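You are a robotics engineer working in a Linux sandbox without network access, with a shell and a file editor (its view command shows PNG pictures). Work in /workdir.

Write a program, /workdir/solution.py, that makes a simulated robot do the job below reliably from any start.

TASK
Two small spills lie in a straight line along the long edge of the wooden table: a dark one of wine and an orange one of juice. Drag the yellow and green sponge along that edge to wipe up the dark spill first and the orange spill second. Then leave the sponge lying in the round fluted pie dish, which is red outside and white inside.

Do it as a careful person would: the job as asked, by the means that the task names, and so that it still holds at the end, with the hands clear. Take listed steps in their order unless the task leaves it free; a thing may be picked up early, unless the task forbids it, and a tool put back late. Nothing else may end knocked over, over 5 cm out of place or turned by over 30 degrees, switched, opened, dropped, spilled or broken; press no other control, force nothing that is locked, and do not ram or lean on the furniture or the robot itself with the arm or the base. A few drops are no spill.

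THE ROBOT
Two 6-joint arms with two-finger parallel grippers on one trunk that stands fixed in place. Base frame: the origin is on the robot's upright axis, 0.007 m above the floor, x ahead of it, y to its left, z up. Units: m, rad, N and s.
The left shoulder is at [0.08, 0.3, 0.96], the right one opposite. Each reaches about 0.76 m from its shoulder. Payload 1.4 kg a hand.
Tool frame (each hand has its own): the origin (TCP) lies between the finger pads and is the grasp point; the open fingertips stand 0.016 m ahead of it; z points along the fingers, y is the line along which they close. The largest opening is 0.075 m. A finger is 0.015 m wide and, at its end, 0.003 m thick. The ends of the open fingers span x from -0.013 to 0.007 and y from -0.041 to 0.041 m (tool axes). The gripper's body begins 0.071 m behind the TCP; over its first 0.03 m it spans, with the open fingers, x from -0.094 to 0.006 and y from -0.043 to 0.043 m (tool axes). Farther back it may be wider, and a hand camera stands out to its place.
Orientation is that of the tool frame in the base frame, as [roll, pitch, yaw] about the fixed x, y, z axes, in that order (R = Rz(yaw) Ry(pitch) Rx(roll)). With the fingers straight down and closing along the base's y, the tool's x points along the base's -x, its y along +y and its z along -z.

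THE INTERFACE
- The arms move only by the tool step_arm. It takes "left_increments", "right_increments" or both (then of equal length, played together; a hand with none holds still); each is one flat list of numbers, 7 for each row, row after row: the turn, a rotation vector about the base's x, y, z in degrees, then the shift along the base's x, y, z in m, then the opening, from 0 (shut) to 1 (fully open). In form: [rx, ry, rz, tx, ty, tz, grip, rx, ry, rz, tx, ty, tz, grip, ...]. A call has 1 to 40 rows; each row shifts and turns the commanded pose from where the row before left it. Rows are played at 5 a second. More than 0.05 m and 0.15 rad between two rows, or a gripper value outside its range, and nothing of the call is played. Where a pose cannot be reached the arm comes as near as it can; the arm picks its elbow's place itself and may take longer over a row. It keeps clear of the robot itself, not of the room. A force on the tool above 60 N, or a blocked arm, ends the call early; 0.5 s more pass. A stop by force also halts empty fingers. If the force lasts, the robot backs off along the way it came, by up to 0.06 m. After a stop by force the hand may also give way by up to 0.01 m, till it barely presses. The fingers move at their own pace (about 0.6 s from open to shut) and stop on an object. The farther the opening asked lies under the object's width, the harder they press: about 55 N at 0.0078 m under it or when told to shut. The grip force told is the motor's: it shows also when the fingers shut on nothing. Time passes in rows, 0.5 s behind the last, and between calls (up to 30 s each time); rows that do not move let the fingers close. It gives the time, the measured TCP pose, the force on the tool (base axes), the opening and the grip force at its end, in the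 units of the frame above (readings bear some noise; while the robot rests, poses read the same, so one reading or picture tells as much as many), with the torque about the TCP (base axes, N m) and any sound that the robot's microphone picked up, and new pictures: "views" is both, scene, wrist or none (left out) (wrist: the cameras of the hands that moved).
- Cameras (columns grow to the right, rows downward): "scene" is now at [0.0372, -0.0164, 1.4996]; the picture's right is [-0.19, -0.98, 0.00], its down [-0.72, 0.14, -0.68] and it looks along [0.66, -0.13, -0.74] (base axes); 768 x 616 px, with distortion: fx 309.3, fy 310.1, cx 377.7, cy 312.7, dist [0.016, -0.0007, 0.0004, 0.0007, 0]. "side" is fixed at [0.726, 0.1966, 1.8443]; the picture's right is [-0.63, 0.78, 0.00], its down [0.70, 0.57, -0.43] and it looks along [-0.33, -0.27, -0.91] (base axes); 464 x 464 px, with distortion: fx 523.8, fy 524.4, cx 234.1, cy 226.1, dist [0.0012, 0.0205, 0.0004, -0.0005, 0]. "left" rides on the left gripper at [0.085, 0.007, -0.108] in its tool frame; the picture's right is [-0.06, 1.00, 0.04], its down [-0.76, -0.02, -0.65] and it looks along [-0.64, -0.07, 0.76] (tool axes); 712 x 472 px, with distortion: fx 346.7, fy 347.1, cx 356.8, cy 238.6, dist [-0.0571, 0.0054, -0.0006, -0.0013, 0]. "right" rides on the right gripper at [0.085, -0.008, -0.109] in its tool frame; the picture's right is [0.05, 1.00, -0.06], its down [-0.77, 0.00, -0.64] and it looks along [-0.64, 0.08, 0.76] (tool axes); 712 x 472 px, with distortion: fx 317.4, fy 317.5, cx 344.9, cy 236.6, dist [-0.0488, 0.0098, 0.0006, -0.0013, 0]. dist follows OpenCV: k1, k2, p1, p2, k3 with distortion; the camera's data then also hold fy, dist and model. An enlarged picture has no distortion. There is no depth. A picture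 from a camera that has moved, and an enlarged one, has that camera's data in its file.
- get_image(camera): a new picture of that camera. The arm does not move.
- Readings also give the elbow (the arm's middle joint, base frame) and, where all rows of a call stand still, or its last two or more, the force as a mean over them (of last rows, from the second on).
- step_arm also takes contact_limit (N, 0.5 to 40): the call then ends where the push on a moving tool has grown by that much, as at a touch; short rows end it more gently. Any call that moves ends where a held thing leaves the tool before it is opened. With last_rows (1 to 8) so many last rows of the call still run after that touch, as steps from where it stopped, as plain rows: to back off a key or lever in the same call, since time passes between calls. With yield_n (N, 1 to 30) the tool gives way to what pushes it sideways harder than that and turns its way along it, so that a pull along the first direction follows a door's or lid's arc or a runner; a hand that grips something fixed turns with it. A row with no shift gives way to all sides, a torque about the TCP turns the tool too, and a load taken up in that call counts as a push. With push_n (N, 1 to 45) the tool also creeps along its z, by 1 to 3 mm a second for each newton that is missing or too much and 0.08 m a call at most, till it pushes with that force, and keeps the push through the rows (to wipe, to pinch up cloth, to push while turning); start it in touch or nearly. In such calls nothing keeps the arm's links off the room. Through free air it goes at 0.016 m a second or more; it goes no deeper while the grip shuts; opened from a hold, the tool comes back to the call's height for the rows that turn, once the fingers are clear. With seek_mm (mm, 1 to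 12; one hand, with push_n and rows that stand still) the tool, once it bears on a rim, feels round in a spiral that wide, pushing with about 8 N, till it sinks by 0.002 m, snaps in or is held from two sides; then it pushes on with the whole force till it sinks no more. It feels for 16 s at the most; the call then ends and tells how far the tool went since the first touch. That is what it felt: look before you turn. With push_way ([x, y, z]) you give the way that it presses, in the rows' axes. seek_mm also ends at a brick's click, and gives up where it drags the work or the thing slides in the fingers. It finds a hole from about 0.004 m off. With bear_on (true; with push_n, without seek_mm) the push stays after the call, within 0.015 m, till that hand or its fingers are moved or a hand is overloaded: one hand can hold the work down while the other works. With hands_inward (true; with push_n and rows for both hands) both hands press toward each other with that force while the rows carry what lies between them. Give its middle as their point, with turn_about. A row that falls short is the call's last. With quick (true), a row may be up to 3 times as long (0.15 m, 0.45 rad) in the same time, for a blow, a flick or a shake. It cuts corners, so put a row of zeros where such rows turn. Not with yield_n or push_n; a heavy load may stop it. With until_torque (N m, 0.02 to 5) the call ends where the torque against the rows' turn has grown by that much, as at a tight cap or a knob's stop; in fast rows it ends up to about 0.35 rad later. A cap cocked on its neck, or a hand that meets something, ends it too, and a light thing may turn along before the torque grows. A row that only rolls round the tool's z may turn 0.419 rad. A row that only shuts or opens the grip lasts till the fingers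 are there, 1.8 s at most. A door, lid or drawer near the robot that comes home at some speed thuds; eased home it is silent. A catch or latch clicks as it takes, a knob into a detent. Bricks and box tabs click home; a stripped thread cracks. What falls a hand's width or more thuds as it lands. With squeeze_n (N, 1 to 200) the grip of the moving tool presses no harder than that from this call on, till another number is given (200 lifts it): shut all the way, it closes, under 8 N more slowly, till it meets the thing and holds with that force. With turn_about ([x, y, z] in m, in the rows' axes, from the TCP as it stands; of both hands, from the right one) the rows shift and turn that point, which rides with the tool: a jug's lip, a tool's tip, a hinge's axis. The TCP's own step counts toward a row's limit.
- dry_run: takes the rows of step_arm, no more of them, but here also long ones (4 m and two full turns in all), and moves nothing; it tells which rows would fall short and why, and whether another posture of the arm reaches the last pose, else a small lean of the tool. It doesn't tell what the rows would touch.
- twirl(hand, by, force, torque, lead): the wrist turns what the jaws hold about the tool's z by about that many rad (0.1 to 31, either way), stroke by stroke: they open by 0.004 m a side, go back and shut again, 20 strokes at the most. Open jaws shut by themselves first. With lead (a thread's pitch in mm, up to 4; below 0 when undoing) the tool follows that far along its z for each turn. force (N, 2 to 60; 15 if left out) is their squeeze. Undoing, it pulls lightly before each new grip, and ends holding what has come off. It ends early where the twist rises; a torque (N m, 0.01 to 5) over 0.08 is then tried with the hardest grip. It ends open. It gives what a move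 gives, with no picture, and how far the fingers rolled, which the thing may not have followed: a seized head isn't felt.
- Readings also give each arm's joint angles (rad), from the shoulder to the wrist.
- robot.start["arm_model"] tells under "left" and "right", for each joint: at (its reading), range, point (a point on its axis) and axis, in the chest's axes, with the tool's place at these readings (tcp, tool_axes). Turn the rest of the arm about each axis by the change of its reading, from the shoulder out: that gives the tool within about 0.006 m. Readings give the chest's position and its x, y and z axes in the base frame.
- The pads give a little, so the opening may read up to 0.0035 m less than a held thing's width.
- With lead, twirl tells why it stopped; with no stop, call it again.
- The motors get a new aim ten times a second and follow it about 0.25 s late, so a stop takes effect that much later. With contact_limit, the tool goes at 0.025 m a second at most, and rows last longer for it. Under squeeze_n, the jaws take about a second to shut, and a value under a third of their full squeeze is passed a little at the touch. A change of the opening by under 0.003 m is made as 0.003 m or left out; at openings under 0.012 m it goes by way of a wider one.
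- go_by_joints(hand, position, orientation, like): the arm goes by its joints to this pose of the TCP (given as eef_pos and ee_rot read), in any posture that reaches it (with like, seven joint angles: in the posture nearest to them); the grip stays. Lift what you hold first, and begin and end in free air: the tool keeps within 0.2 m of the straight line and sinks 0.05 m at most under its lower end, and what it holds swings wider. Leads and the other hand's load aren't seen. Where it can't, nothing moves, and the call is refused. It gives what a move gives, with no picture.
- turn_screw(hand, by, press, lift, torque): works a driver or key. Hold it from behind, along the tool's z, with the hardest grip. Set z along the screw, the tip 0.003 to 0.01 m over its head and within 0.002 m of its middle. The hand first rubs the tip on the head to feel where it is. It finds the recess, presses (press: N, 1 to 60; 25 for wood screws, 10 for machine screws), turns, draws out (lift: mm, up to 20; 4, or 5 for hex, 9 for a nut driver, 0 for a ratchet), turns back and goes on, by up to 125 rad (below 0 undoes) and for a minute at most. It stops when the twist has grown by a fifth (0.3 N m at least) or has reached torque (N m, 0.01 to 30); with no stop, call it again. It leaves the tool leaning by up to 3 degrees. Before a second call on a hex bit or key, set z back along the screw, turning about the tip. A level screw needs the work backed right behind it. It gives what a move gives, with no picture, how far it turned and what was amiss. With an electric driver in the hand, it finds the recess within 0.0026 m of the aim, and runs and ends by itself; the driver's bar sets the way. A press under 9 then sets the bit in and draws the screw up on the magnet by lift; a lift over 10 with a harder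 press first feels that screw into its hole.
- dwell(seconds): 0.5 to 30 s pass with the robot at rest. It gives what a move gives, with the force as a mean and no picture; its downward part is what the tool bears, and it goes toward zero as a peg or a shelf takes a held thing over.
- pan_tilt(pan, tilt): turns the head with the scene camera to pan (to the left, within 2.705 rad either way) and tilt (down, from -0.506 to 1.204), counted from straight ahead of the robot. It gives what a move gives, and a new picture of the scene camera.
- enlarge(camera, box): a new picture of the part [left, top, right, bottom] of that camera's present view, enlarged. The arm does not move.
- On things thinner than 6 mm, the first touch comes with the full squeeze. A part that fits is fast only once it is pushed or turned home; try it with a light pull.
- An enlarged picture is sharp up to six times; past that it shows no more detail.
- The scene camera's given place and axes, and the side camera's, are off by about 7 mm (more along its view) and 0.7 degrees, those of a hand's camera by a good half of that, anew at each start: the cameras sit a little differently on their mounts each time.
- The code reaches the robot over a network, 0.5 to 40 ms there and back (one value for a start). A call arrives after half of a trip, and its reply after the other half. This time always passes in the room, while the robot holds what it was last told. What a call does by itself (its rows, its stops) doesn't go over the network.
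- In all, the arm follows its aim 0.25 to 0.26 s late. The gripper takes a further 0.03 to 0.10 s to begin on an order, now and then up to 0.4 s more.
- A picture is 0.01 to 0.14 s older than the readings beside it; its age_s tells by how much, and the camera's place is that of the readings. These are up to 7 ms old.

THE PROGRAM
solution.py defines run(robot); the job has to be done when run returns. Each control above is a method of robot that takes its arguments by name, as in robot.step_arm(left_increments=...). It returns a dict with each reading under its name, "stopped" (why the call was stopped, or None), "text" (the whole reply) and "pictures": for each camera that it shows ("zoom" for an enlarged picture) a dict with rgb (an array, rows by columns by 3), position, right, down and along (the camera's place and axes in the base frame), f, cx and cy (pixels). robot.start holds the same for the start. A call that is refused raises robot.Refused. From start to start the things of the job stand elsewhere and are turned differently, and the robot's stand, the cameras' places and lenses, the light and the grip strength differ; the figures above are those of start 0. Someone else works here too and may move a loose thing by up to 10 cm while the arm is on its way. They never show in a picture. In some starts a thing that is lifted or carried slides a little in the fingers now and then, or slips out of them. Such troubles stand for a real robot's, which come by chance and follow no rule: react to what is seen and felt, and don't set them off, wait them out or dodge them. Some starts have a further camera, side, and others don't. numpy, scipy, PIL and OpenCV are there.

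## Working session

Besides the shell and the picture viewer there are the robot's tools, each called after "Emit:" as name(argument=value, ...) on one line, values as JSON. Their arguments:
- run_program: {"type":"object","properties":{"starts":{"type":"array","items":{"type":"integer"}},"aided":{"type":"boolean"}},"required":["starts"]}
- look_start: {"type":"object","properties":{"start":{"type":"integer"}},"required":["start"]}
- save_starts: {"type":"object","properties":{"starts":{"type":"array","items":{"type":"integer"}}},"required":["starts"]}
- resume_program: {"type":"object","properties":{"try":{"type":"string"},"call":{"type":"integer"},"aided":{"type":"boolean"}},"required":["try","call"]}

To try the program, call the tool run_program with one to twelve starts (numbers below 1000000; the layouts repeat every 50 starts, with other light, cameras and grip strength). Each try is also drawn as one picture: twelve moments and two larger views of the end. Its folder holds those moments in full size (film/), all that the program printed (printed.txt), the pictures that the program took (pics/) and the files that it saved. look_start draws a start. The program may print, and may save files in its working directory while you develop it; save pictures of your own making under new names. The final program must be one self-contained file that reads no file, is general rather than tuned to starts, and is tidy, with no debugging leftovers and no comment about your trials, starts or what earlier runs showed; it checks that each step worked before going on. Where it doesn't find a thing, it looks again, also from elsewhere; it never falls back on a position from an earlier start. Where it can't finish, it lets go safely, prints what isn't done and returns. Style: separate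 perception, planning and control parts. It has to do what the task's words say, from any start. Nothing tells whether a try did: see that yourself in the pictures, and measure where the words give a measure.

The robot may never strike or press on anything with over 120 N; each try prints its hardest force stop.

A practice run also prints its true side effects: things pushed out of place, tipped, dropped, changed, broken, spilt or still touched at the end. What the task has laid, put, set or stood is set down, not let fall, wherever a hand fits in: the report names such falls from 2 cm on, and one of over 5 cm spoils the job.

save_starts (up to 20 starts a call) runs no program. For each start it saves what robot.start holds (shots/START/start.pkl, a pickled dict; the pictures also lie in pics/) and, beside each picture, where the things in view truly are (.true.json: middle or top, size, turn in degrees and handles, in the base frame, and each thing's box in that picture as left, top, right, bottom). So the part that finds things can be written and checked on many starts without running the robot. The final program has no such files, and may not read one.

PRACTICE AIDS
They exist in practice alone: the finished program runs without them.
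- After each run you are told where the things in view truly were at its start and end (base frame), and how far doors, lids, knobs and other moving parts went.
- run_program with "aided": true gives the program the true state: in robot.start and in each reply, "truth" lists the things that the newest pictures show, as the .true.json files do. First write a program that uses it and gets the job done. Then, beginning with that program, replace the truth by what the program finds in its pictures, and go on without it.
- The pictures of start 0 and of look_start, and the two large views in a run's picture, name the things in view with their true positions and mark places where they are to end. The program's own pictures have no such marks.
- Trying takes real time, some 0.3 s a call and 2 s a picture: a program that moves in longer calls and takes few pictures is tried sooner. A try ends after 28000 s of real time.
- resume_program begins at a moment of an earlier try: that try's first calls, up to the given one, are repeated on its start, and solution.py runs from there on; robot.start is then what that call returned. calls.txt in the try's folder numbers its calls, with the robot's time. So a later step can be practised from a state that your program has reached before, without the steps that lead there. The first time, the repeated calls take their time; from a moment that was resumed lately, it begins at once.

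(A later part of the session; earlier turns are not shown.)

```bash
cd /workdir && cat src/c_plan.py
```

```text
# ======================================================================================
# Planning
# ======================================================================================

GRIP_WIDTH = 0.036      # the fingers' gap while they hold the sponge
CARRY = 0.025           # how high the sponge is carried over what lies below it
WIPE_MARGIN = 0.016     # how far the sponge's track reaches beyond a spill
CHANGE = 1.5            # the cost of setting the sponge down and taking it anew
BLOCKED = 1000.0        # the cost from which on a pose or a plan is impossible
YAWS = compass(24)


@dataclass(eq=False)
class Hold:
    hand: str
    gripped: bool        # between the fingers, or else pinned to the table under their tips
    tool: np.ndarray     # the tool's pose in the sponge's frame
    cost: float
    steers: bool = True  # whether the sponge keeps its heading when it is dragged sideways
    twist: int = 0       # steps of YAWS by which it is turned from the last untwisted hold in the list

    def opening(self, holding):
        return self.gripped * (GRIP_WIDTH if holding else FULL_OPENING)

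    def effort(self):
        """The cost of moving the sponge by a metre."""
        return 1.0 if self.gripped else 5.0

    def raised(self, pose):
        return shifted(pose, self.gripped * CARRY * UP)

    def sponge_at(self, tool):
        return tool @ np.linalg.inv(self.tool)


@dataclass
class Move:
    purpose: str         # "take", "wipe", "place" or "set aside"
    hold: Hold
    route: np.ndarray    # tool poses that lead to where the work begins
    sponges: np.ndarray  # the sponge's poses during the work


def list_holds():
    """Grips across the sponge's width, and pins on its top; leaning and holding off-centre add reach."""
    holds = []
    for hand, lean, offset in product(HANDS, (-30, -15, 0, 15, 25, 35, 42), (0.0, 0.02)):
        tool = frame([-np.copysign(offset, lean), 0.0, 0.025], tool_axes(0, lean))
        holds.append(Hold(hand, True, tool, 15 * offset + 0.004 * abs(lean - 15)))
    pins = ((40, 0.0), (53, 0.0), (62, 0.0), (68, 0.0), (66, 0.35), (74, 0.75))
    for hand, (lean, offset), roll, twist in product(HANDS, pins, (-88, -68, 68, 88), range(0, len(YAWS) // 2, 2)):
        way, axes = heading(YAWS[twist]), tool_axes(np.degrees(YAWS[twist]), lean, roll)
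        touch = (SPONGE[2] - 0.002) * UP - offset * SPONGE / 2 * np.sign(way) * np.sqrt(np.abs(way))
        cost = 1.5 + 0.06 * max(lean - 50, 0) + 3 * offset
        holds.append(Hold(hand, False, frame(touch - 0.012 * axes[:, 2], axes), cost, not offset, twist))
    return holds


def backed_off(tool, share=1.0):
    """The pose from which the hand comes to the sponge, and to which it withdraws."""
    return shifted(tool, share * (0.025 * UP - 0.05 * tool[..., :3, 2]))


def rest_pose(hand):
    """Beside the robot, out of the head camera's view of the table."""
    azimuth = 55 * SIDE[hand]
    return frame(at_height(ARM_BASE[hand] + 0.25 * heading(np.radians(azimuth)), 1.06), tool_axes(azimuth, 20))


def first_way_to_rest(hand, tool):
    """Up and in, and only then aside, since nothing is known of the table yet."""
    out = place_of(tool)[:2] - ARM_BASE[hand][:2]
    place = ARM_BASE[hand][:2] + out * min(1.0, 0.25 / length(out))
    return [frame(at_height(place, max(1.02, place_of(tool)[2])), axes_of(tool)), rest_pose(hand)]


def pressing(hand, tool, force):
    """The command under which the soft joints bring the tool to a pose where it bears down with a force."""
    joints = solve_joints(hand, shifted(tool, -0.0015 * force * UP))[0]
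    levers = (place_of(tool_pose(hand, joints + 1e-4 * np.eye(6))) - place_of(tool_pose(hand, joints)))[:, 2] / 1e-4
    return tool_pose(hand, joints - force * levers / JOINT_STIFFNESS)


def strain(room):
    """The cost of having only a share of the room that is wanted."""
    return 5 * (1 - np.minimum(room, 1)) ** 2 + BLOCKED * (room < 0)


class Workspace:
    """Judges poses by their reach and their clearance, and finds routes between them."""

    SPONGE_SPHERES = np.array(list(product((-0.031, 0, 0.031), (-0.016, 0.016), [SPONGE[2] / 2])))

    def __init__(self, scene):
        self.scene = scene
        self.random = np.random.default_rng(0)

    def room_from_things(self, centres, radii, doubt):
        """The share of the wanted clearance that spheres keep from the dish's wall and from the glasses."""
        dish = self.scene.dish
        x, y, z = np.moveaxis(centres - self.scene.height * UP, -1, 0)
        out = np.sqrt((x - dish.centre[0]) ** 2 + (y - dish.centre[1]) ** 2) - dish.radius + DISH_WALL
        up_the_wall = np.clip((out * DISH_WALL + z * DISH_HEIGHT) / (DISH_WALL ** 2 + DISH_HEIGHT ** 2), 0, 1)
        gap = np.sqrt((out - up_the_wall * DISH_WALL) ** 2 + (z - up_the_wall * DISH_HEIGHT) ** 2) - radii
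        room = gap / (0.018 + doubt)
        above = np.maximum(z - GLASS_HEIGHT, 0)
        for glass in self.scene.glasses:
            beside = np.maximum(np.sqrt((x - glass[0]) ** 2 + (y - glass[1]) ** 2) - GLASS_RADIUS, 0)
            room = np.minimum(room, (np.sqrt(beside ** 2 + above ** 2) - radii - 0.005) / (0.03 + doubt))
        return room.min(-1)

    def arm_cost(self, hand, tools, opening, ground=0.0):
        scene = self.scene
        joints, spare = solve_joints(hand, tools)
        room, reached = spare / 0.02, spare > 0
        centres, radii = arm_spheres(hand, joints[reached], opening)
        # The hand's true tilt is uncertain, so parts far from the TCP need more clearance.
        doubt = 0.13 * np.minimum(length(centres[:1] - place_of(tools[reached][:1])[:, None]), 0.16)
        ground = np.maximum(ground, DISH_FLOOR * (length(centres[..., :2] - scene.dish.centre) < scene.dish.radius))
        above = np.maximum(centres[..., 2] - scene.height - ground, 0)
        beside = np.minimum(scene.table.inside(centres) + 0.03, 0)
        from_table = ((np.sqrt(above ** 2 + beside ** 2) - radii) / (0.003 + doubt)).min(-1)
        room[reached] = np.min([room[reached], from_table, self.room_from_things(centres, radii, doubt)], 0)
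        return strain(room) + 0.4 * np.maximum(1 - spare / 0.08, 0) ** 2

    def sponge_cost(self, sponges, spills=()):
        """The sponge stays over the table, off the things on it, and off the given spills."""
        centres, radius = carried(sponges, self.SPONGE_SPHERES), SPONGE[2] / 2
        room = np.minimum(self.room_from_things(centres, radius, 0.0),
                          (self.scene.table.inside(place_of(sponges)) - 0.01) / 0.045)
        for spill in spills:
            room = np.minimum(room, (-spill.area.inside(centres).max(-1) - radius) / 0.025)
        return strain(room)

    def handling_cost(self, hold, sponges):
        """What it costs to take or to leave the sponge in these poses."""
        tools, opening = sponges @ hold.tool, hold.opening(False)
        costs = self.arm_cost(hold.hand, tools, opening)
        free = costs < BLOCKED
        costs[free] = np.maximum(costs[free], self.arm_cost(hold.hand, backed_off(tools[free]), opening))
        return costs

    def detours(self, hand, start, end, hold, count=160):
        """Tool poses scattered about the way between two others."""
        first, last = solve_joints(hand, np.array([start, end]))[0]
        tools = tool_pose(hand, first + self.random.random((count, 1)) * (last - first))
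        scatter = np.linspace(0, 1, count)[:, None] * self.random.normal(size=(count, 4))
        scatter[:, 2] = np.abs(scatter[:, 2])
        if hold is None:
            return shifted(tools, 0.13 * scatter[:, :3])
        sponges = hold.sponge_at(tools)
        height = self.scene.height + hold.gripped * (CARRY + 0.09 * scatter[:, 2])
        return lying(place_of(sponges) + 0.1 * scatter[:, :3], height, yaw_of(sponges) + 0.6 * scatter[:, 3]) @ hold.tool

    def route(self, hand, start, end, hold=None):
        """Tool poses that lead from start to end, empty-handed or with the sponge; None if there is no way."""
        def pose_cost(tools):
            if hold is None:
                return self.arm_cost(hand, tools, FULL_OPENING, SPONGE[2])
            sponges = hold.sponge_at(tools)
            return (self.arm_cost(hand, tools, hold.opening(True)) + self.sponge_cost(sponges, self.scene.spills[1:])
                    + 8 * np.maximum(place_of(sponges)[..., 2] - self.scene.height - CARRY, 0))

        def leg_cost(origins, targets):
            tools = between(origins, targets, 28)
            costs = pose_cost(tools)
            leaving = travel(start, tools) < 0.03
            costs = np.where(leaving, np.minimum(costs, 20), costs)
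            return travel(origins, targets) * (1 + 2 * costs.mean(-1)) + BLOCKED * (costs.max(-1) >= BLOCKED)

        vias = np.r_[[start, end], self.detours(hand, start, end, hold)]
        first, last = leg_cost(start, vias), leg_cost(vias, end)
        i, j = (np.r_[np.arange(len(vias)), self.random.choice(np.argsort(legs)[:70], 300)] for legs in (first, last))
        totals = first[i] + leg_cost(vias[i], vias[j]) + last[j] + 0.03 * (i > 1)
        best = totals.argmin()
        return np.array([vias[i[best]], vias[j[best]], end]) if totals[best] < BLOCKED else None


def cheapest(costs, count):
    """The indices of the few lowest costs that are possible at all."""
    return [np.unravel_index(i, costs.shape) for i in np.argsort(costs, None)[:count] if costs.flat[i] < BLOCKED]


class Planner:
    """Chooses holds and moves, looking ahead through the stages that are left: each spill, then the dish."""

    def __init__(self, scene, holds):
        self.scene, self.holds, self.space = scene, holds, Workspace(scene)
        along, across = (np.arange(0.07 - half, half - 0.06, 0.035) for half in scene.table.half)
        centres = scene.table.to_base(np.stack(np.meshgrid(along, across), -1))
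        self.spots = lying(centres[:, :, None], scene.height, scene.table.yaw + YAWS)

    def strokes(self, spill):
        """Ways to drag the sponge along the edge, over a spill and back in a second lane, and their costs."""
        paths, costs = [], []
        styles = ((0.16, WIPE_MARGIN, 0.0), (0.08, WIPE_MARGIN, 0.3), (0.04, WIPE_MARGIN, 1.0), (0.04, 0.004, 2.5))
        for yaw, (run_up, margin, cost) in product(YAWS, styles):
            along, across, _ = carried(lying([0, 0], 0, yaw), sponge_points(margin=-0.003)).max(0)
            lane = max(spill.wet.half[1] + margin - across, margin / 2)
            end = max(spill.wet.half[0] - along, -0.01) + 2 * margin + 0.02 * abs(np.sin(2 * yaw))
            corners = np.array([(-run_up, -lane), (end, -lane), (end, lane), (-min(run_up, 0.07), lane)])
            paths.append(lying(spill.area.to_base(spill.wet.centre + corners), self.scene.height, spill.area.yaw + yaw))
            costs.append(cost + 40 * lane)
        return np.array(paths), np.array(costs)

    def placings(self, hand):
        """Ways from above the rim down to the dish's floor, and their costs; tilting the sponge adds reach."""
        dish = self.scene.dish
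        floor = at_height(dish.centre, self.scene.height + DISH_FLOOR)
        out = at_height(floor - ARM_BASE[hand], 0.0)
        out /= length(out)
        poses, costs = [], []
        offsets = np.arange(0, dish.radius - DISH_WALL - 0.028, 0.01)
        for offset, tilt, gap in product(offsets, np.radians([0, 12, 24, 36, 48]), (0, 0.012)):
            axes = Rotation.from_rotvec(tilt * np.cross(out, UP)).as_matrix() @ turn("z", YAWS)
            rise = gap - (sponge_points() @ axes[:, 2].T).min(0)
            fall = rise - SPONGE[2] / 2 * (1 - np.cos(tilt))
            poses.append(frame(floor - offset * out + rise[:, None] * UP, axes))
            costs.append(12 * offset + 250 * fall)
        way_in = np.outer((1.0, 0.5, 0.0), (DISH_HEIGHT - DISH_FLOOR + CARRY) * UP - DISH_WALL * out)
        return shifted(np.concatenate(poses)[:, None], way_in), np.concatenate(costs)

    def work(self, stage, hand):
        """The ways to do a stage, and what they cost whatever the hold."""
        spills = self.scene.spills
        paths, costs = self.strokes(spills[stage]) if stage < len(spills) else self.placings(hand)
        return paths, costs + self.space.sponge_cost(paths, spills[stage + 1:]).max(-1)

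    def work_costs(self, stage, hold, work):
        paths, costs = work
        wiping = stage < len(self.scene.spills)
        if not (hold.steers if wiping else hold.gripped):
            return costs + BLOCKED
        moving = self.space.arm_cost(hold.hand, paths @ hold.tool, hold.opening(True)).max(-1)
        if wiping:
            return costs + moving + (not hold.gripped)
        return costs + np.maximum(moving, self.space.handling_cost(hold, paths[:, -1]))

    def distance_to(self, stage, sponges):
        places = [spill.area.centre for spill in self.scene.spills] + [self.scene.dish.centre]
        return length(place_of(sponges)[..., :2] - places[stage])

    def look_ahead(self):
        """For each hold, what the next stage costs, what the stages after it cost, and what all of them
        cost if the sponge is first set down, for each spot."""
        spills, spots = self.scene.spills, self.spots
        handling = []
        for hold in self.holds:
            if not hold.twist:
                untwisted = self.space.handling_cost(hold, spots).astype(np.float32)
            handling.append(np.roll(untwisted, -hold.twist, -1))
        handling = np.stack(handling, -1)
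        gripped, price, effort = np.array([(h.gripped, h.cost, h.effort()) for h in self.holds], np.float32).T
        in_dish = self.distance_to(len(spills), spots) < self.scene.dish.radius
        best, onward = np.zeros(len(self.holds)), np.zeros(in_dish.shape)
        for stage in reversed(range(len(spills) + 1)):
            distance = self.distance_to(stage, spots)
            # A pinned sponge is let go after each wipe, and taken anew from about there.
            later = np.where(gripped, best, np.median(onward[distance < 0.06]))
            works = {hand: self.work(stage, hand) for hand in HANDS}
            now = np.array([self.work_costs(stage, hold, works[hold.hand]).min() for hold in self.holds])
            direct = (now + later + effort * distance[..., None]).astype(np.float32)
            lying_cost = CHANGE + self.space.sponge_cost(spots, spills[stage:]) + BLOCKED * in_dish
            by_change = np.inf
            for _ in range(3):
                onward = (handling + price + np.minimum(direct, by_change)).min(-1)
                onward = np.minimum(onward, np.roll(onward, len(YAWS) // 2, -1))
                # The sponge never comes to lie quite as planned, so a spot's neighbours count too.
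                around = ndimage.uniform_filter(np.minimum(onward, onward.min() + 6), 3, mode=("nearest", "nearest", "wrap"))
                onward = lying_cost + np.maximum(onward, (onward + around) / 2)
                leaving = handling + onward[..., None].astype(np.float32)
                by_change = leaving.min((0, 1, 2)) + 0.2 * effort
            best = np.minimum(now + later, by_change)
        return now, later, leaving

    def take(self):
        """The move that takes hold of the sponge where it lies."""
        now, later, leaving = self.look_ahead()
        sponges = self.scene.sponge @ lying([0, 0], 0, compass(2))
        to_spots = np.array([travel(sponge, self.spots) for sponge in sponges])
        costs = np.array([hold.cost + self.space.handling_cost(hold, sponges)
                          + np.minimum(now[i] + later[i] + hold.effort() * self.distance_to(0, sponges),
                                       (leaving[..., i] + hold.effort() * to_spots).min((1, 2, 3)))
                          for i, hold in enumerate(self.holds)])
        for i, side in cheapest(costs, 8):
            hold = self.holds[i]
            route = self.space.route(hold.hand, rest_pose(hold.hand), backed_off(sponges[side] @ hold.tool))
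            if route is not None:
                return Move("take", hold, route, sponges[[side]])
        raise Setback("no hand can get to the sponge and go on with it")

    def proceed(self, hold, tool):
        """The next move with the sponge in hand: the next stage, or to a spot where another hold takes over."""
        _, later, leaving = (costs[..., self.holds.index(hold)] for costs in self.look_ahead())
        work = self.work(0, hold.hand)
        paths = [*work[0], *self.spots.reshape(-1, 1, 4, 4)]
        costs = np.r_[self.work_costs(0, hold, work) + later - 0.5, leaving.ravel()]
        starts = np.array([path[0] for path in paths])
        starts[:, 2, 3] = np.maximum(starts[:, 2, 3], self.scene.height + hold.gripped * CARRY)
        starts = starts @ hold.tool
        way = hold.effort() * travel(tool, starts)
        # Where no route leads to the best choices, nearer ones are tried.
        for (i,) in dict.fromkeys(choice for weight in (1, 3, 8) for choice in cheapest(costs + weight * way, 4)):
            route = self.space.route(hold.hand, tool, starts[i], hold)
            if route is not None:
                purpose = "set aside" if i >= len(work[0]) else "wipe" if self.scene.spills else "place"
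                return Move(purpose, hold, route, paths[i])
        raise Setback("there is no way on with the sponge")

    def stand_aside(self, hold, tool, eye):
        """A route that takes arm and sponge out of the head camera's view of the spill that is due."""
        spills, sponges = self.scene.spills, hold.raised(self.spots)
        tools = sponges @ hold.tool
        costs = self.space.arm_cost(hold.hand, tools, hold.opening(True)) + self.space.sponge_cost(sponges, spills)
        centres, radii = arm_spheres(hold.hand, solve_joints(hold.hand, tools)[0], hold.opening(True))
        sight = at_height(spills[0].area.centre, self.scene.height) - eye
        share = (centres - eye) @ sight / (sight @ sight)
        gaps = length(centres - eye - share[..., None] * sight) - radii - share * spills[0].area.half.max()
        for choice in cheapest(costs + 4 * travel(tool, tools) + BLOCKED * (gaps.min(-1) < 0.04), 3):
            route = self.space.route(hold.hand, tool, tools[choice], hold)
            if route is not None:
                return route
        return None
```

```bash
cd /workdir && cat src/d_ctrl.py; cat dev/trace.py
```

```text
# ======================================================================================
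# Control
# ======================================================================================

BRISK, STEADY, SLOW = 0.035, 0.022, 0.012   # m a row


class Rig:
    """Moves the arms, and keeps their commanded poses and their latest readings."""

    def __init__(self, robot):
        self.robot, self.reply = robot, robot.start
        self.aim = {hand: self.pose(hand) for hand in HANDS}
        self.opening = {hand: FULL_OPENING for hand in HANDS}

    def pose(self, hand):
        return frame(self.reply[f"{hand}_eef_pos"], Rotation.from_euler("xyz", self.reply[f"{hand}_ee_rot"]).as_matrix())

    def width(self, hand):
        return self.reply[f"{hand}_grip_width"]

    def grips(self, hand):
        return self.reply[f"{hand}_grip_force"] > 1.0

    def spheres(self, hand):
        return arm_spheres(hand, solve_joints(hand, self.pose(hand))[0], self.width(hand))

    def move(self, hand, poses, pace, rest=0):
        """Go through the poses in straight lines, then stand still for some rows."""
        aim, rows = self.aim[hand], []
        for pose in poses:
            shift, spin = difference(aim, pose)
            count = int(np.ceil(max(length(shift), length(spin) / 4) / pace - 1e-6))
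            rows += [np.r_[np.degrees(spin), shift] / max(count, 1)] * count
            aim = pose
        rows = [[*map(float, row), self.opening[hand] / FULL_OPENING] for row in rows + [np.zeros(6)] * rest]
        for first in range(0, len(rows), 40):
            self.reply = self.robot.step_arm(**{f"{hand}_increments": sum(rows[first:first + 40], [])})
            if self.reply["stopped"] or "out of reach" in self.reply["text"]:
                self.aim[hand] = self.pose(hand)
                raise Setback(f"the {hand} arm stopped: {self.reply['stopped'] or 'out of reach'}")
        self.aim[hand] = aim

    def set_opening(self, hand, opening):
        self.opening[hand] = opening
        self.move(hand, [], SLOW, rest=3)

    def settle_at(self, hand, pose, pace):
        """Go to a pose, and correct the command until the readings agree with it."""
        self.move(hand, [pose], pace, rest=1)
        for _ in range(3):
            error = place_of(pose) - place_of(self.pose(hand))
            if length(error) < 0.003:
                break
            self.move(hand, [shifted(self.aim[hand], np.clip(0.8 * error, -0.008, 0.008))], pace, rest=1)
        return place_of(pose) - place_of(self.pose(hand))


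# ======================================================================================
# The job
# ======================================================================================

DRAG_FORCE, WIPE_FORCE = 3.5, 4.5   # N
MOST_STEPS, MOST_SETBACKS, MOST_WIPES = 40, 10, 5


class Job:
    def __init__(self, robot):
        self.rig = Rig(robot)
        self.eyes = Eyes(self.rig)
        self.scene = self.eyes.scene
        self.holds = list_holds()
        self.hold = None      # how the sponge is held, if it is
        self.working = None   # the hand that is away from its rest

    def run(self):
        for hand in HANDS:
            self.rig.move(hand, first_way_to_rest(hand, self.rig.pose(hand)), BRISK)
        setbacks, step = 0, self.advance
        for _ in range(MOST_STEPS):
            try:
                if step():
                    print("The sponge lies in the pie dish.")
                    return
                step = self.advance
            except (Setback, self.rig.robot.Refused) as setback:
                print(f"Setback: {setback}.")
                setbacks, step = setbacks + 1, self.withdraw
                if setbacks == MOST_SETBACKS:
                    break
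        self.give_up()

    def advance(self):
        """Do the next step; returns whether the whole job is seen to be done."""
        scene = self.scene
        if self.hold is None:
            self.eyes.survey()
            if not scene.spills and scene.dish.holds(scene.sponge):
                return True
            move = Planner(scene, self.holds).take()
        else:
            move = Planner(scene, self.holds).proceed(self.hold, self.tool)
        {"take": self.take, "wipe": self.wipe, "place": self.place, "set aside": self.set_aside}[move.purpose](move)
        return False

    def take(self, move):
        rig, hold, hand, expected = self.rig, move.hold, move.hold.hand, move.sponges[0]
        self.working = hand
        rig.move(hand, move.route, BRISK, rest=2)
        sponge = self.eyes.measure_sponge(hand, expected)
        if sponge is None:
            hold.cost += 1.0
            raise Setback("the hand's camera does not show the sponge where it was")
        if travel(expected, sponge) > 0.05 or sponge_has_moved(self.eyes.glance(), expected):
            raise Setback("the sponge has moved")
        self.eyes.align(sponge)
        if Workspace(self.scene).handling_cost(hold, sponge[None])[0] >= BLOCKED:
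            raise Setback("the hand has no room at the sponge")
        self.tool = sponge @ hold.tool
        rig.opening[hand] = hold.opening(False)
        rig.settle_at(hand, backed_off(self.tool, 0.45), SLOW)
        if hold.gripped:
            if length(rig.settle_at(hand, self.tool, SLOW)) > 0.008:
                hold.cost += 1.0
                raise Setback("the fingers did not get down beside the sponge")
            rig.set_opening(hand, GRIP_WIDTH)
        self.hold = hold
        self.carry([hold.raised(self.tool)], SLOW)

    def carry(self, route, pace=STEADY):
        """Take the sponge along a route, in the air or on the table as the hold allows."""
        if self.hold.gripped:
            self.rig.move(self.hold.hand, route, pace)
            self.tool = route[-1]
            self.check_grip()
        else:
            self.drag(route, DRAG_FORCE)

    def drag(self, route, force):
        """Press the sponge on the table and pull it along a route."""
        hand, poses = self.hold.hand, []
        for tool in route:
            poses += list(between(self.tool, tool, 1 + int(travel(self.tool, tool) / 0.06)))
            self.tool = tool
        self.rig.move(hand, [pressing(hand, pose, force) for pose in poses], SLOW, rest=1)

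    def check_grip(self):
        if not self.rig.grips(self.hold.hand):
            raise Setback("the sponge is not between the fingers")

    def wipe(self, move):
        hold, spill = self.hold, self.scene.spills[0]
        self.carry(move.route)
        self.drag(move.sponges @ hold.tool, (WIPE_FORCE + spill.wipes) if hold.gripped else DRAG_FORCE)
        self.carry([hold.raised(self.tool)], SLOW)
        spill.wipes += 1
        route = Planner(self.scene, self.holds).stand_aside(hold, self.tool, self.eyes.viewpoint()) if hold.gripped else None
        if route is not None:
            self.carry(route)
        if route is None or not self.eyes.update_spills(self.eyes.glance()):
            self.withdraw()

    def place(self, move):
        centre = self.scene.dish.centre
        self.carry(move.route)
        self.eyes.glance()
        if length(self.scene.dish.centre - centre) < 0.012:
            self.withdraw(move.sponges[-1])

    def set_aside(self, move):
        self.carry(move.route)
        self.withdraw(move.sponges[-1])

    def withdraw(self, sponge=None):
        """Set the sponge down, in the given pose or where it is, let go, and return to rest."""
        rig, hold, hand = self.rig, self.hold, self.working
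        if hand is None:
            return
        self.hold = None
        if hold and hold.gripped and rig.grips(hand):
            if sponge is None:
                held = hold.sponge_at(rig.pose(hand))
                sponge = lying(place_of(held), self.scene.height + DISH_FLOOR * self.scene.dish.holds(held), yaw_of(held))
            rig.move(hand, [pressing(hand, sponge @ hold.tool, 1.0)], SLOW, rest=1)
        if hold and hold.gripped:
            rig.set_opening(hand, FULL_OPENING)
        rig.move(hand, [shifted(rig.pose(hand), 0.005 * UP), backed_off(rig.pose(hand))], SLOW)
        rig.opening[hand] = FULL_OPENING
        route = Workspace(self.scene).route(hand, rig.aim[hand], rest_pose(hand))
        if route is None:
            raise Setback("the hand has no free way back")
        rig.move(hand, route, BRISK)
        self.working = None

    def give_up(self):
        try:
            self.withdraw()
        except (Setback, self.rig.robot.Refused) as setback:
            print(f"Setback: {setback}.")
        spills = [spill.name for spill in self.scene.spills] if self.scene.spills is not None else ["wine", "juice"]
        print("Not done:", ", ".join([f"wiping up the {name} spill" for name in spills] + ["leaving the sponge in the pie dish"]))


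def run(robot):
    Job(robot).run()


# ---------------- dev only ----------------
def run(robot):
    import sys, pickle, time, traceback
    out = sys.stdout
    sys.stdout = open('log.txt', 'w', buffering=1)
    np.set_printoptions(linewidth=200, suppress=True, precision=3)
    brief = []
    def hs(h):
        z=h.tool[:3,2]; lean=np.degrees(np.arccos(-z[2])); az=np.degrees(np.arctan2(z[1],z[0]))
        if h.gripped: return f"{h.hand[0].upper()}grip{lean*np.sign(z[0]+1e-9):.0f}/{abs(h.tool[0,3])*1000:.0f}"
        m=tool_axes(az,lean).T@h.tool[:3,:3]
        return f"{h.hand[0].upper()}pin(az{az:.0f} l{lean:.0f} r{np.degrees(np.arctan2(m[1,0],m[0,0])):.0f})"
    def ps(p): return 'None' if p is None else f"({p[0,3]:.3f},{p[1,3]:.3f},{p[2,3]:.3f},{np.degrees(yaw_of(p))%180:.0f})"
    def ts(r):
        for s in r.get('truth', []):
            if s['name']=='sponge':
                c=np.array(s['corners']);e=[c[1]-c[0]+c[2]-c[3],c[2]-c[1]+c[3]-c[0]];L=[np.linalg.norm(x[:2]) for x in e];k=int(np.argmax(L))
                return f"truth {s['centre']} {np.degrees(np.arctan2(e[k][1],e[k][0]))%180:.0f} top {s['top_z']}"
        return ''
    shots = []
    class R:
        start = robot.start; Refused = robot.Refused
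        def __getattr__(s, name):
            def f(**k):
                r = getattr(robot, name)(**k)
                if r.get('pictures'):
                    print(f'  pic{len(shots)}', name, k.get('camera'), ts(r))
                    sc = job.scene
                    shots.append(dict(name=name, pictures=r['pictures'], truth=r.get('truth'), reply={a: b for a, b in job.rig.reply.items() if a != 'pictures'}, shift=job.eyes.shift.copy(),
                        scene=pickle.loads(pickle.dumps(__import__('dataclasses').asdict(sc)))))
                return r
            return f
    job = Job(R())
    def wrap(cls, name, before=None, after=None):
        old = getattr(cls, name)
        def f(*a, **k):
            if before: before(*a, **k)
            r = old(*a, **k)
            if after: after(r, *a, **k)
            return r
        setattr(cls, name, f)
    def moved(r, s, hand, *a, **k):
        d, w = difference(s.aim[hand], s.pose(hand)); q = s.reply
        print(f"    t={q['t']:.1f} {hand} at {place_of(s.pose(hand))} err {(d*1000).round()} rot {np.degrees(w).round(1)} F {q[hand+'_force']} w {q[hand+'_grip_width']} {q[hand+'_grip_force']}")
    wrap(Rig, 'move', None, moved)
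    def mv(s, m):
        print(m.purpose, hs(m.hold), [ps(p) for p in m.sponges], 'via', [ps(p) for p in m.route])
        brief.append(hs(m.hold) if m.purpose == 'take' else m.purpose.split()[-1] + (':' + s.scene.spills[0].name if m.purpose == 'wipe' else ''))
    for n in ('take', 'wipe', 'place', 'set_aside'): wrap(Job, n, mv)
    wrap(Eyes, 'measure_sponge', None, lambda r, s, h, e: print('  measured', ps(r), 'expected', ps(e)))
    def sv(r, s, *a):
        c = s.scene; print('  scene', f'h {c.height:.3f} shift', s.shift[:2], 'sponge', ps(c.sponge), 'dish', c.dish.centre, round(c.dish.radius, 3), 'glasses', *c.glasses, [(p.name, p.area.centre, p.wet.centre, p.wet.half) for p in c.spills])
    wrap(Eyes, 'survey', None, sv); wrap(Eyes, 'glance', None, sv)
    wrap(Eyes, 'update_spills', None, lambda r, s, p: print('  spill visible', r, [(p.name, p.wet.centre, p.wet.half) for p in s.scene.spills[:1]]))
    wrap(Setback, '__init__', lambda s, t: brief.append('!' + t[:70]))
    wrap(Job, 'give_up', lambda s, *a: brief.append('GIVE UP'))
    try:
        job.run()
    except Exception:
        print(traceback.format_exc()); brief.append('CRASH ' + traceback.format_exc()[-400:])
    pickle.dump(shots, open('shots.pkl', 'wb'))
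    print(' '.join(brief)); sys.stdout = out; print(' '.join(brief))
```

```bash
cd /workdir && cat src/b_perc.py
```

```text
# ======================================================================================
# Perception
# ======================================================================================

class Picture:
    """A picture, the lens model that it was taken with, and a mask of what is to be ignored."""

    def __init__(self, data, shift=0.0):
        self.rgb = np.ascontiguousarray(data["rgb"], np.uint8)
        self.hidden = np.zeros(self.rgb.shape[:2], np.uint8)
        self.size = np.array(self.rgb.shape[1::-1])
        self.position = np.array(data["position"], float) + shift
        self.axes = Rotation.from_matrix(np.array([data["right"], data["down"], data["along"]], float).T).as_matrix()
        self.focal = np.array([data["f"], data.get("fy", data["f"])], float)
        self.middle = np.array([data["cx"], data["cy"]], float)
        self.lens = np.array(data.get("dist", np.zeros(5)), float)

    def project(self, points):
        local = (points - self.position) @ self.axes
        depth = np.maximum(local[..., 2], 0.3 * length(local[..., :2]) + 1e-6)
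        x, y = local[..., 0] / depth, local[..., 1] / depth
        k1, k2, p1, p2, k3 = self.lens
        r2 = np.minimum(x * x + y * y, 3.0)
        gain = 1 + r2 * (k1 + r2 * (k2 + r2 * k3))
        bent = np.stack([x * gain + 2 * p1 * x * y + p2 * (r2 + 2 * x * x),
                         y * gain + 2 * p2 * x * y + p1 * (r2 + 2 * y * y)], -1)
        return bent * self.focal + self.middle

    def on_level(self, pixels, height):
        """Where the pixels' rays meet a level plane."""
        bent = (np.asarray(pixels, float).reshape(-1, 1, 2) - self.middle) / self.focal
        rays = at_height(cv2.undistortPoints(bent, np.eye(3), self.lens)[:, 0], 1.0) @ self.axes.T
        return self.position + rays * ((height - self.position[2]) / np.minimum(rays[:, 2:], -1e-3))

    def cover(self, *shapes):
        """The pixels covered by convex shapes, each given as a set of points."""
        mask = np.zeros_like(self.hidden)
        for shape in shapes:
            cv2.fillConvexPoly(mask, cv2.convexHull(self.project(shape).round().astype(np.int32)), 1)
        return mask

    def hide_spheres(self, centres, radii):
        circle = heading(compass(16))[:, :2]
        self.hidden |= self.cover(*(centre + radius * circle @ np.linalg.svd([centre - self.position])[2][1:]
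                                    for centre, radius in zip(centres, radii)))

    def hide_vessel(self, centre, foot, rim):
        """Ignore a round vessel; its foot and its rim are each a (radius, height)."""
        circle = heading(compass(24))[:, :2]
        self.hidden |= self.cover(np.concatenate([at_height(centre + radius * circle, z) for radius, z in (foot, rim)]))


class TopView:
    """A picture redrawn from straight above, on a level rectangle."""

    def __init__(self, picture, area, height, step):
        self.step = step
        along, across = (np.arange(-half, half, step) for half in area.half)
        self.points = area.to_base(np.stack(np.meshgrid(along, across), -1))
        pixels = picture.project(at_height(self.points, height)).astype(np.float32)
        self.rgb = cv2.remap(picture.rgb, pixels, None, cv2.INTER_LINEAR)
        self.seen = cv2.remap(1 - picture.hidden, pixels, None, cv2.INTER_NEAREST) > 0


def hsv(rgb):
    """Hue in degrees (-60 to 300), saturation and value (0 to 1)."""
    smooth = cv2.GaussianBlur(rgb.astype(np.float32) / 255, (0, 0), 1.0)
    hue, saturation, value = cv2.split(cv2.cvtColor(smooth, cv2.COLOR_RGB2HSV))
    return (hue + 60) % 360 - 60, saturation, value


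def linear_colours(rgb):
    return cv2.split(cv2.GaussianBlur((rgb.astype(np.float32) / 255) ** 2.2, (0, 0), 0.8))


def morph(mask, operation, radius):
    kernel = cv2.getStructuringElement(cv2.MORPH_ELLIPSE, (2 * radius + 1, 2 * radius + 1))
    return cv2.morphologyEx(mask.astype(np.uint8), operation, kernel) > 0


def blobs(mask, least):
    """The connected parts of a mask with at least so many pixels, largest first."""
    _, labels, stats, _ = cv2.connectedComponentsWithStats(mask.astype(np.uint8))
    areas = stats[1:, cv2.CC_STAT_AREA]
    return [labels == i + 1 for i in np.argsort(-areas) if areas[i] >= least]


def outline(mask, seen):
    """Rows and columns round the largest part of a mask, without those next to the unseen."""
    contours = cv2.findContours(mask.astype(np.uint8), cv2.RETR_EXTERNAL, cv2.CHAIN_APPROX_NONE)[0]
    columns, rows = max(contours, key=len)[:, 0].T
    certain = morph(np.pad(seen, 1), cv2.MORPH_ERODE, 3)[rows + 1, columns + 1]
    return rows[certain], columns[certain]


def smallest_rectangle(points):
    centre, size, angle = cv2.minAreaRect((1000 * points).astype(np.float32))
    yaw = np.radians(angle + (90 if size[0] < size[1] else 0))
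    return Rectangle(np.array(centre) / 1000, yaw % np.pi, np.sort(size)[::-1] / 2000)


def aligned_rectangle(points, yaw):
    axes = turn("z", yaw)[:2, :2]
    low, high = (points @ axes).min(0), (points @ axes).max(0)
    return Rectangle(axes @ (low + high) / 2, yaw, (high - low) / 2)


def find_table(picture, height):
    """The wooden top: the largest smooth brown patch, with each side moved onto its edge."""
    view = TopView(picture, Rectangle(np.array([0.6, 0.0]), 0.0, np.array([0.45, 0.9])), height, 0.004)
    hue, saturation, value = hsv(view.rgb)
    chroma = saturation * value
    slope = np.hypot(*np.gradient(np.log(value + 0.02)))
    wood = view.seen & (hue > -8) & (hue < 45) & (saturation > 0.3) & (slope < 0.07)
    least = round(0.08 / view.step ** 2)
    if wood.sum() < least:
        return None
    wood &= chroma > 0.55 * np.sort(chroma[wood])[-least]
    patches = blobs(morph(wood, cv2.MORPH_OPEN, 3), least)
    if not patches:
        return None
    rough = smallest_rectangle(view.points[patches[0]]).grown(np.array([0.35, 0.1]))
    fits = [snap_to_edges(picture, replace(rough, yaw=rough.yaw + change), height)
            for change in np.radians(np.arange(-8, 8.1, 0.5))]
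    table = max(fits, key=lambda fit: fit[0])[1]
    return table if table.half[0] > 1.3 * table.half[1] > 0.2 else None


def first_peak(profile):
    """Index of the first peak that is at least half as high as the highest."""
    return np.argmax((profile == ndimage.maximum_filter1d(profile, 5)) & (profile >= 0.5 * profile.max()))


def snap_to_edges(picture, area, height):
    """How sharply the brown ends at four lines within an area, and the rectangle that they make."""
    view = TopView(picture, area, height, 0.003)
    _, saturation, value = hsv(view.rgb)
    strength, sides = 0.0, []
    for axis, half in zip((1, 0), area.half):
        rise = (np.gradient(saturation * value, axis=axis) * view.seen).sum(1 - axis)
        middle = len(rise) // 2
        first, last = middle - first_peak(rise[middle::-1]), middle + first_peak(-rise[middle:])
        strength += rise[first] - rise[last]
        sides.append(np.array([first, last]) * view.step - half)
    return strength, Rectangle(area.to_base(np.mean(sides, 1)), area.yaw, np.ptp(sides, axis=1) / 2)


def fit_circle(points):
    """Centre, radius, and which of the points lie on the circle."""
    linear = np.linalg.lstsq(np.c_[2 * points, np.ones(len(points))], length(points) ** 2, rcond=None)[0]
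    guess = np.r_[linear[:2], np.sqrt(linear[2] + linear[:2] @ linear[:2])]
    fit = optimize.least_squares(lambda x: length(points - x[:2]) - x[2], guess, loss="cauchy", f_scale=0.003)
    return fit.x[:2], fit.x[2], np.abs(fit.fun) < 0.006


def find_dish(picture, table, height):
    """The pie dish: a large pale patch whose outline is a circle at the height of the rim."""
    view = TopView(picture, table.grown(0.08), height + DISH_HEIGHT, 0.002)
    pale = cv2.GaussianBlur(view.rgb[..., 1], (0, 0), 1.0)
    top = view.seen & (table.inside(view.points) > 0)
    if not top.any():
        return None
    wood, white = np.percentile(pale[top], [40, 97])
    for patch in blobs(morph(view.seen & (pale > 0.55 * wood + 0.45 * white), cv2.MORPH_OPEN, 2), 2000):
        rim = view.points[outline(patch, view.seen)]
        if len(rim) < 100:
            continue
        centre, radius, on_circle = fit_circle(rim)
        if 0.09 < radius < 0.17 and on_circle.mean() > 0.6 and on_circle.sum() * view.step > 2.2 * radius:
            return Dish(centre, radius + 0.002)
    return None


def sponge_colours(rgb):
    """Masks of the green scourer and of the yellow foam."""
    hue, saturation, value = hsv(rgb)
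    green = (hue > 72) & (hue < 185) & (saturation > 0.16) & (saturation * value > 0.03)
    yellow = (hue > 38) & (hue <= 72) & (saturation > 0.45) & (value > 0.12)
    return morph(green, cv2.MORPH_OPEN, 2), morph(yellow, cv2.MORPH_OPEN, 2)


def find_sponge(picture, table, height):
    """The sponge's pose, from the outline of its green layer."""
    view = TopView(picture, table.grown(0.04), height + SPONGE[2] - SCOURER / 2, 0.001)
    for patch in blobs(sponge_colours(view.rgb)[0] & view.seen, 3000):
        top = smallest_rectangle(view.points[patch])
        if np.abs(2 * top.half - SPONGE[:2] - 0.003).max() < 0.014 and table.inside(top.centre) > -0.01:
            return lying(top.centre, height, top.yaw)
    return None


def sponge_has_moved(picture, sponge):
    """Whether green shows beside the place where the sponge lay, or is missing on its top."""
    area = Rectangle(place_of(sponge)[:2], yaw_of(sponge), SPONGE[:2] / 2)
    view = TopView(picture, area.grown(0.05), place_of(sponge)[2] + SPONGE[2] - SCOURER / 2, 0.001)
    green, depth = sponge_colours(view.rgb)[0], area.inside(view.points)
    return bool(blobs(view.seen & np.where(green, depth < -0.008, depth > 0.008), 150))


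def fit_sponge(picture, guess):
    """The sponge's pose as a hand camera sees it: its block fitted to the outlines of its colours."""
    green, yellow = sponge_colours(picture.rgb)
    near = picture.cover(carried(guess, sponge_points(margin=0.06))) > 0
    tops = blobs(green & near, 1000)
    if not tops:
        return None
    whole = max(blobs(morph((tops[0] | yellow) & near, cv2.MORPH_CLOSE, 3), 1000),
                key=lambda patch: (patch & tops[0]).sum())
    edges = [(np.array(outline(mask, picture.hidden == 0)).T[::3, ::-1], sponge_points(bottom))
             for mask, bottom in ((tops[0], SPONGE[2] - SCOURER), (whole, 0.0))]
    if min(len(pixels) for pixels, _ in edges) < 40:
        return None
    foot = place_of(guess)[2]
    centre = picture.on_level(np.argwhere(tops[0]).mean(0)[::-1], foot + SPONGE[2] - SCOURER / 2)[0]

    def pose(x):
        return frame(at_height(centre, foot) + 0.1 * x[:3], Rotation.from_rotvec(x[3:]).as_matrix() @ axes_of(guess))

    def misfit(x):
        parts = [np.repeat(15 * x[3:5], 5)]
        for pixels, corners in edges:
            sides = ConvexHull(picture.project(carried(pose(x), corners)), qhull_options="QJ").equations
            parts.append((pixels @ sides[:, :2].T + sides[:, 2]).max(1))
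        return np.concatenate(parts)

    x = np.full(6, 1e-3)
    for scale in (10.0, 2.0):
        fit = optimize.least_squares(misfit, x, lambda x: optimize.approx_fprime(x, misfit, 1e-3),
                                     loss="cauchy", f_scale=scale, max_nfev=30)
        x = fit.x
    return pose(x) if np.median(np.abs(fit.fun)) < 3.0 else None


def wood_level(values, seen, step):
    """The median of what is seen within 0.13 m along the grain."""
    reach = round(0.13 / step)
    padded = np.pad(np.where(seen, values, np.inf), ((0, 0), (reach, reach)), constant_values=np.inf)
    windows = np.sort(np.lib.stride_tricks.sliding_window_view(padded, 2 * reach + 1, axis=1)[..., ::3], -1)
    level = np.take_along_axis(windows, np.isfinite(windows).sum(-1, keepdims=True) // 2, -1)[..., 0]
    return np.where(np.isfinite(level), level, values)


def find_glasses(picture, scene):
    """The centres of the glasses, from the dark red discs of the wine in them."""
    level = scene.height + WINE_LEVEL
    view = TopView(picture, scene.table, level, 0.002)
    behind = picture.position[:2] + (view.points - picture.position[:2]) * (
        (picture.position[2] - scene.height) / (picture.position[2] - level))
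    seen = view.seen & (scene.table.inside(behind) > 0.006)
    red, green, _ = linear_colours(view.rgb)
    wood = np.sqrt(wood_level(green, seen, view.step) * np.median(green[seen]))
    wine = morph(seen & (green < 0.3 * wood) & (red > 1.3 * green), cv2.MORPH_OPEN, 1)
    disc = cv2.getStructuringElement(cv2.MORPH_ELLIPSE, (33, 33))
    bare, filled, in_view = (cv2.filter2D(mask.astype(float), -1, disc / disc.sum(), borderType=cv2.BORDER_CONSTANT)
                             for mask in (wine, morph(wine, cv2.MORPH_CLOSE, 10), view.seen))
    share = cv2.GaussianBlur(bare, (0, 0), 1.5) * (filled > 0.63)
    share[length(view.points - scene.dish.centre) < scene.dish.radius + 0.025] = 0
    unseen = view.points[in_view < 0.85]
    centres = [old for old in scene.glasses if length(unseen - old).min() < 2 * view.step]
    while True:
        for centre in centres:
            share[length(view.points - centre) < 1.8 * GLASS_RADIUS] = 0
        if not share.any():
            return centres
        centres.append(view.points[np.unravel_index(share.argmax(), share.shape)])


class Stains:
    """How far each spot of the top departs from the wood, in warmth and in yellowness.

    Both are differences between colour channels, so that the white sheen drops out, and both
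    are given in units of the wood's own scatter.
    """

    def __init__(self, picture, scene, wet_areas):
        self.view = view = TopView(picture, scene.table.grown(-0.01), scene.height, 0.002)
        red, green, blue = linear_colours(view.rgb)
        dry = view.seen.copy()
        for area in wet_areas:
            dry &= area.inside(view.points) < -0.005
        warm, yellow = (wood_level(channel - blue, dry, view.step) for channel in (red, green))
        warm = np.maximum(warm, 1e-3)
        warmth = (red - blue) / warm
        colour = np.stack([warmth - 1, (green - blue - yellow * warmth) / warm], -1)
        self.colour = colour / (1.48 * np.median(np.abs(colour[dry]), 0) + 1e-4)
        purity = (red - blue) / (red + 1e-3)
        self.grey = purity < 0.75 * np.median(purity[dry])

    def trace(self, allowed, tints):
        """Points round the most sharply bounded patch of one of the tints, centred on an allowed spot."""
        view = self.view
        centres = 2 * np.argwhere((allowed & view.seen)[::2, ::2])
        spokes = heading(compass(24))[:, None, :2] * np.arange(0.008, 0.05, view.step)[:, None]
        cells = (centres[:, None, None] + spokes / view.step).round().astype(int)
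        rows, columns = np.moveaxis(np.clip(cells, 0, np.array(view.seen.shape) - 1), -1, 0)
        seen = view.seen[rows, columns]
        best, points = 2.6, None
        for tint in heading(np.radians(tints))[:, :2]:
            profile = (self.colour @ tint)[rows, columns]
            drop = (profile[..., :-3] - profile[..., 3:]) * (seen[..., :-3] & seen[..., 3:])
            sharpness = np.sort(drop.max(-1), -1)[:, 3:12].mean(-1)
            if sharpness.max(initial=0) > best:
                i = sharpness.argmax()
                rim = np.arange(24), drop[i].argmax(-1) + 2
                best, points = sharpness[i], view.points[rows[i][rim], columns[i][rim]]
        return points

    def describe(self, name, points, yaw):
        area = aligned_rectangle(points, yaw)
        colour = np.median(self.colour[length(self.view.points - points.mean(0)) < 0.012], 0)
        return Spill(name, area, colour, Rectangle(np.zeros(2), 0.0, area.half))

    def shows(self, spill):
        return self.view.seen[length(spill.area.to_local(self.view.points) / spill.area.half) < 1].mean() > 0.85

    def remains(self, spill):
        """The rectangle round what is left of a spill, in the frame of its area; None if it is gone."""
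        contrast = length(spill.colour)
        wet = self.view.seen & (spill.area.inside(self.view.points) > -0.012)
        wet &= length(self.colour - spill.colour) < 0.6 * contrast + 1.0
        wet &= self.colour @ spill.colour / contrast > max(0.55 * contrast, 3.5)
        if spill.name == "wine":
            wet &= self.grey
        patches = blobs(morph(wet, cv2.MORPH_OPEN, 1), 10)
        if not patches:
            return None
        return aligned_rectangle(spill.area.to_local(self.view.points[np.any(patches, 0)]), 0.0)


def find_spills(picture, scene):
    """The dark spill, and the orange one that lies in line with it along the table."""
    stains = Stains(picture, scene, [])
    wine = stains.trace(stains.grey & (stains.colour[..., 0] < -6), [180])
    if wine is None:
        return None
    area = aligned_rectangle(wine, scene.table.yaw)
    stains = Stains(picture, scene, [area])
    along, across = np.moveaxis(np.abs(area.to_local(stains.view.points)), -1, 0)
    juice = stains.trace((across < 0.025) & (along > 0.08) & (along < 0.35), np.arange(-90, 91, 30))
    if juice is None:
        return None
    yaw = area.yaw + (np.pi if area.to_local(juice.mean(0))[0] < 0 else 0.0)
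    return [stains.describe("wine", wine, yaw), stains.describe("juice", juice, yaw)]


class Eyes:
    """Takes the pictures and keeps the scene up to date."""

    HEAD_TURNS = ((0.0, 0.8), (0.35, 0.9), (-0.35, 0.9), (0.0, 0.6))

    def __init__(self, rig):
        self.rig = rig
        self.scene = Scene()
        self.shift = np.zeros(3)   # brings the head camera into line with the hand that last measured
        self.overview = None

    def viewpoint(self):
        return np.array(self.overview["position"]) + self.shift

    def prepare(self, data):
        picture = Picture(data)
        for hand in HANDS:
            centres, radii = self.rig.spheres(hand)
            picture.hide_spheres(centres, radii + 0.018)
        picture.position += self.shift
        return picture

    def close_up(self):
        """A new picture of the table, enlarged to fill it."""
        scene, overview = self.scene, Picture(self.overview, self.shift)
        area = scene.table.grown(0.03)
        pixels = overview.project(np.r_[area.corners(scene.height), area.corners(scene.height + DISH_HEIGHT)])
        box = np.clip([pixels.min(0), pixels.max(0)], 0, overview.size).astype(int)
        return self.prepare(self.rig.robot.enlarge(camera="scene", box=box.ravel().tolist())["pictures"]["zoom"])

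    def survey(self):
        """With the arms out of the way, find everything; turn the head if something is missing."""
        robot, scene = self.rig.robot, self.scene
        for direction in (None, *self.HEAD_TURNS):
            if direction or scene.table is None:
                reply = robot.pan_tilt(pan=direction[0], tilt=direction[1]) if direction else robot.get_image(camera="scene")
                self.overview = reply["pictures"]["scene"]
                scene.table = find_table(self.prepare(self.overview), scene.height)
            missing = self.find_all(self.close_up()) if scene.table else "table"
            if not missing:
                return
        raise Setback(f"the {missing} could not be found")

    def find_all(self, picture):
        """Fill in the scene; returns the name of what is missing, if anything."""
        scene = self.scene
        scene.dish = find_dish(picture, scene.table, scene.height)
        if scene.dish is None:
            return "pie dish"
        scene.sponge = find_sponge(picture, scene.table, scene.height)
        if scene.sponge is not None and scene.dish.holds(scene.sponge):
            scene.sponge = find_sponge(picture, scene.table, scene.height + DISH_FLOOR)
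        if scene.sponge is None:
            return "sponge"
        picture.hidden |= picture.cover(carried(scene.sponge, sponge_points(margin=0.006)))
        self.update_glasses(picture)
        if scene.spills is None:
            scene.spills = find_spills(picture, scene)
        else:
            self.update_spills(picture)
        return "spills" if scene.spills is None else None

    def glance(self):
        """Update whatever the arms leave in view; returns the picture."""
        scene, picture = self.scene, self.close_up()
        dish = find_dish(picture, scene.table, scene.height)
        if dish and abs(dish.radius - scene.dish.radius) < 0.006:
            scene.dish = dish
        self.update_glasses(picture)
        return picture

    def update_glasses(self, picture):
        scene, top = self.scene, self.scene.height
        dish = scene.dish
        picture.hide_vessel(dish.centre, (dish.radius - 0.01, top), (dish.radius + 0.004, top + DISH_HEIGHT))
        scene.glasses = find_glasses(picture, scene)
        for glass in scene.glasses:
            picture.hide_vessel(glass, (GLASS_RADIUS, top), (GLASS_RADIUS + 0.008, top + GLASS_HEIGHT))

    def update_spills(self, picture):
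        """See what is left of the spill that is due; returns whether its place is in view."""
        spills = self.scene.spills
        if not spills or not spills[0].wipes:
            return True
        stains = Stains(picture, self.scene, [spill.area for spill in spills])
        if not stains.shows(spills[0]):
            return False
        spills[0].wet = stains.remains(spills[0])
        if spills[0].wet is None:
            print(f"The {spills.pop(0).name} spill is wiped up.")
        return True

    def measure_sponge(self, hand, expected):
        """The sponge's pose by the hand's camera, in the terms of that hand's readings."""
        picture = Picture(self.rig.robot.get_image(camera=hand)["pictures"][hand])
        tool, spheres = self.rig.pose(hand), hand_spheres(self.rig.width(hand))
        fingers = spheres[spheres[:, 2] > -0.05]
        picture.hidden |= morph(picture.cover(*(carried(tool, fingers[side * fingers[:, 1] > 0, :3])
                                                for side in (-1, 1))), cv2.MORPH_DILATE, 14)
        seen = fit_sponge(picture, expected)
        if seen is None:
            return None
        # The sponge lies level, so any tilt that shows is an error in the hand's reading.
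        tilt = Rotation.from_rotvec(np.cross(axes_of(seen)[:, 2], UP))
        place = place_of(tool) + tilt.apply(place_of(seen) - place_of(tool))
        return lying(place, place[2], yaw_of(seen))

    def align(self, measured):
        """Move the whole scene so that the sponge comes to lie where a hand camera has measured it."""
        scene, eye = self.scene, self.viewpoint()
        old, new = place_of(scene.sponge), place_of(measured)
        scale = (eye[2] - new[2] - SPONGE[2]) / (eye[2] - old[2] - SPONGE[2])

        def moved(point):
            return new[:2] + scale * (point[:2] - old[:2])

        for thing in (scene.table, scene.dish, *(spill.area for spill in scene.spills)):
            thing.centre = moved(thing.centre)
        scene.glasses = [moved(glass) for glass in scene.glasses]
        scene.height += new[2] - old[2]
        self.shift[:2] += moved(eye) - eye[:2]
        scene.sponge = measured
```

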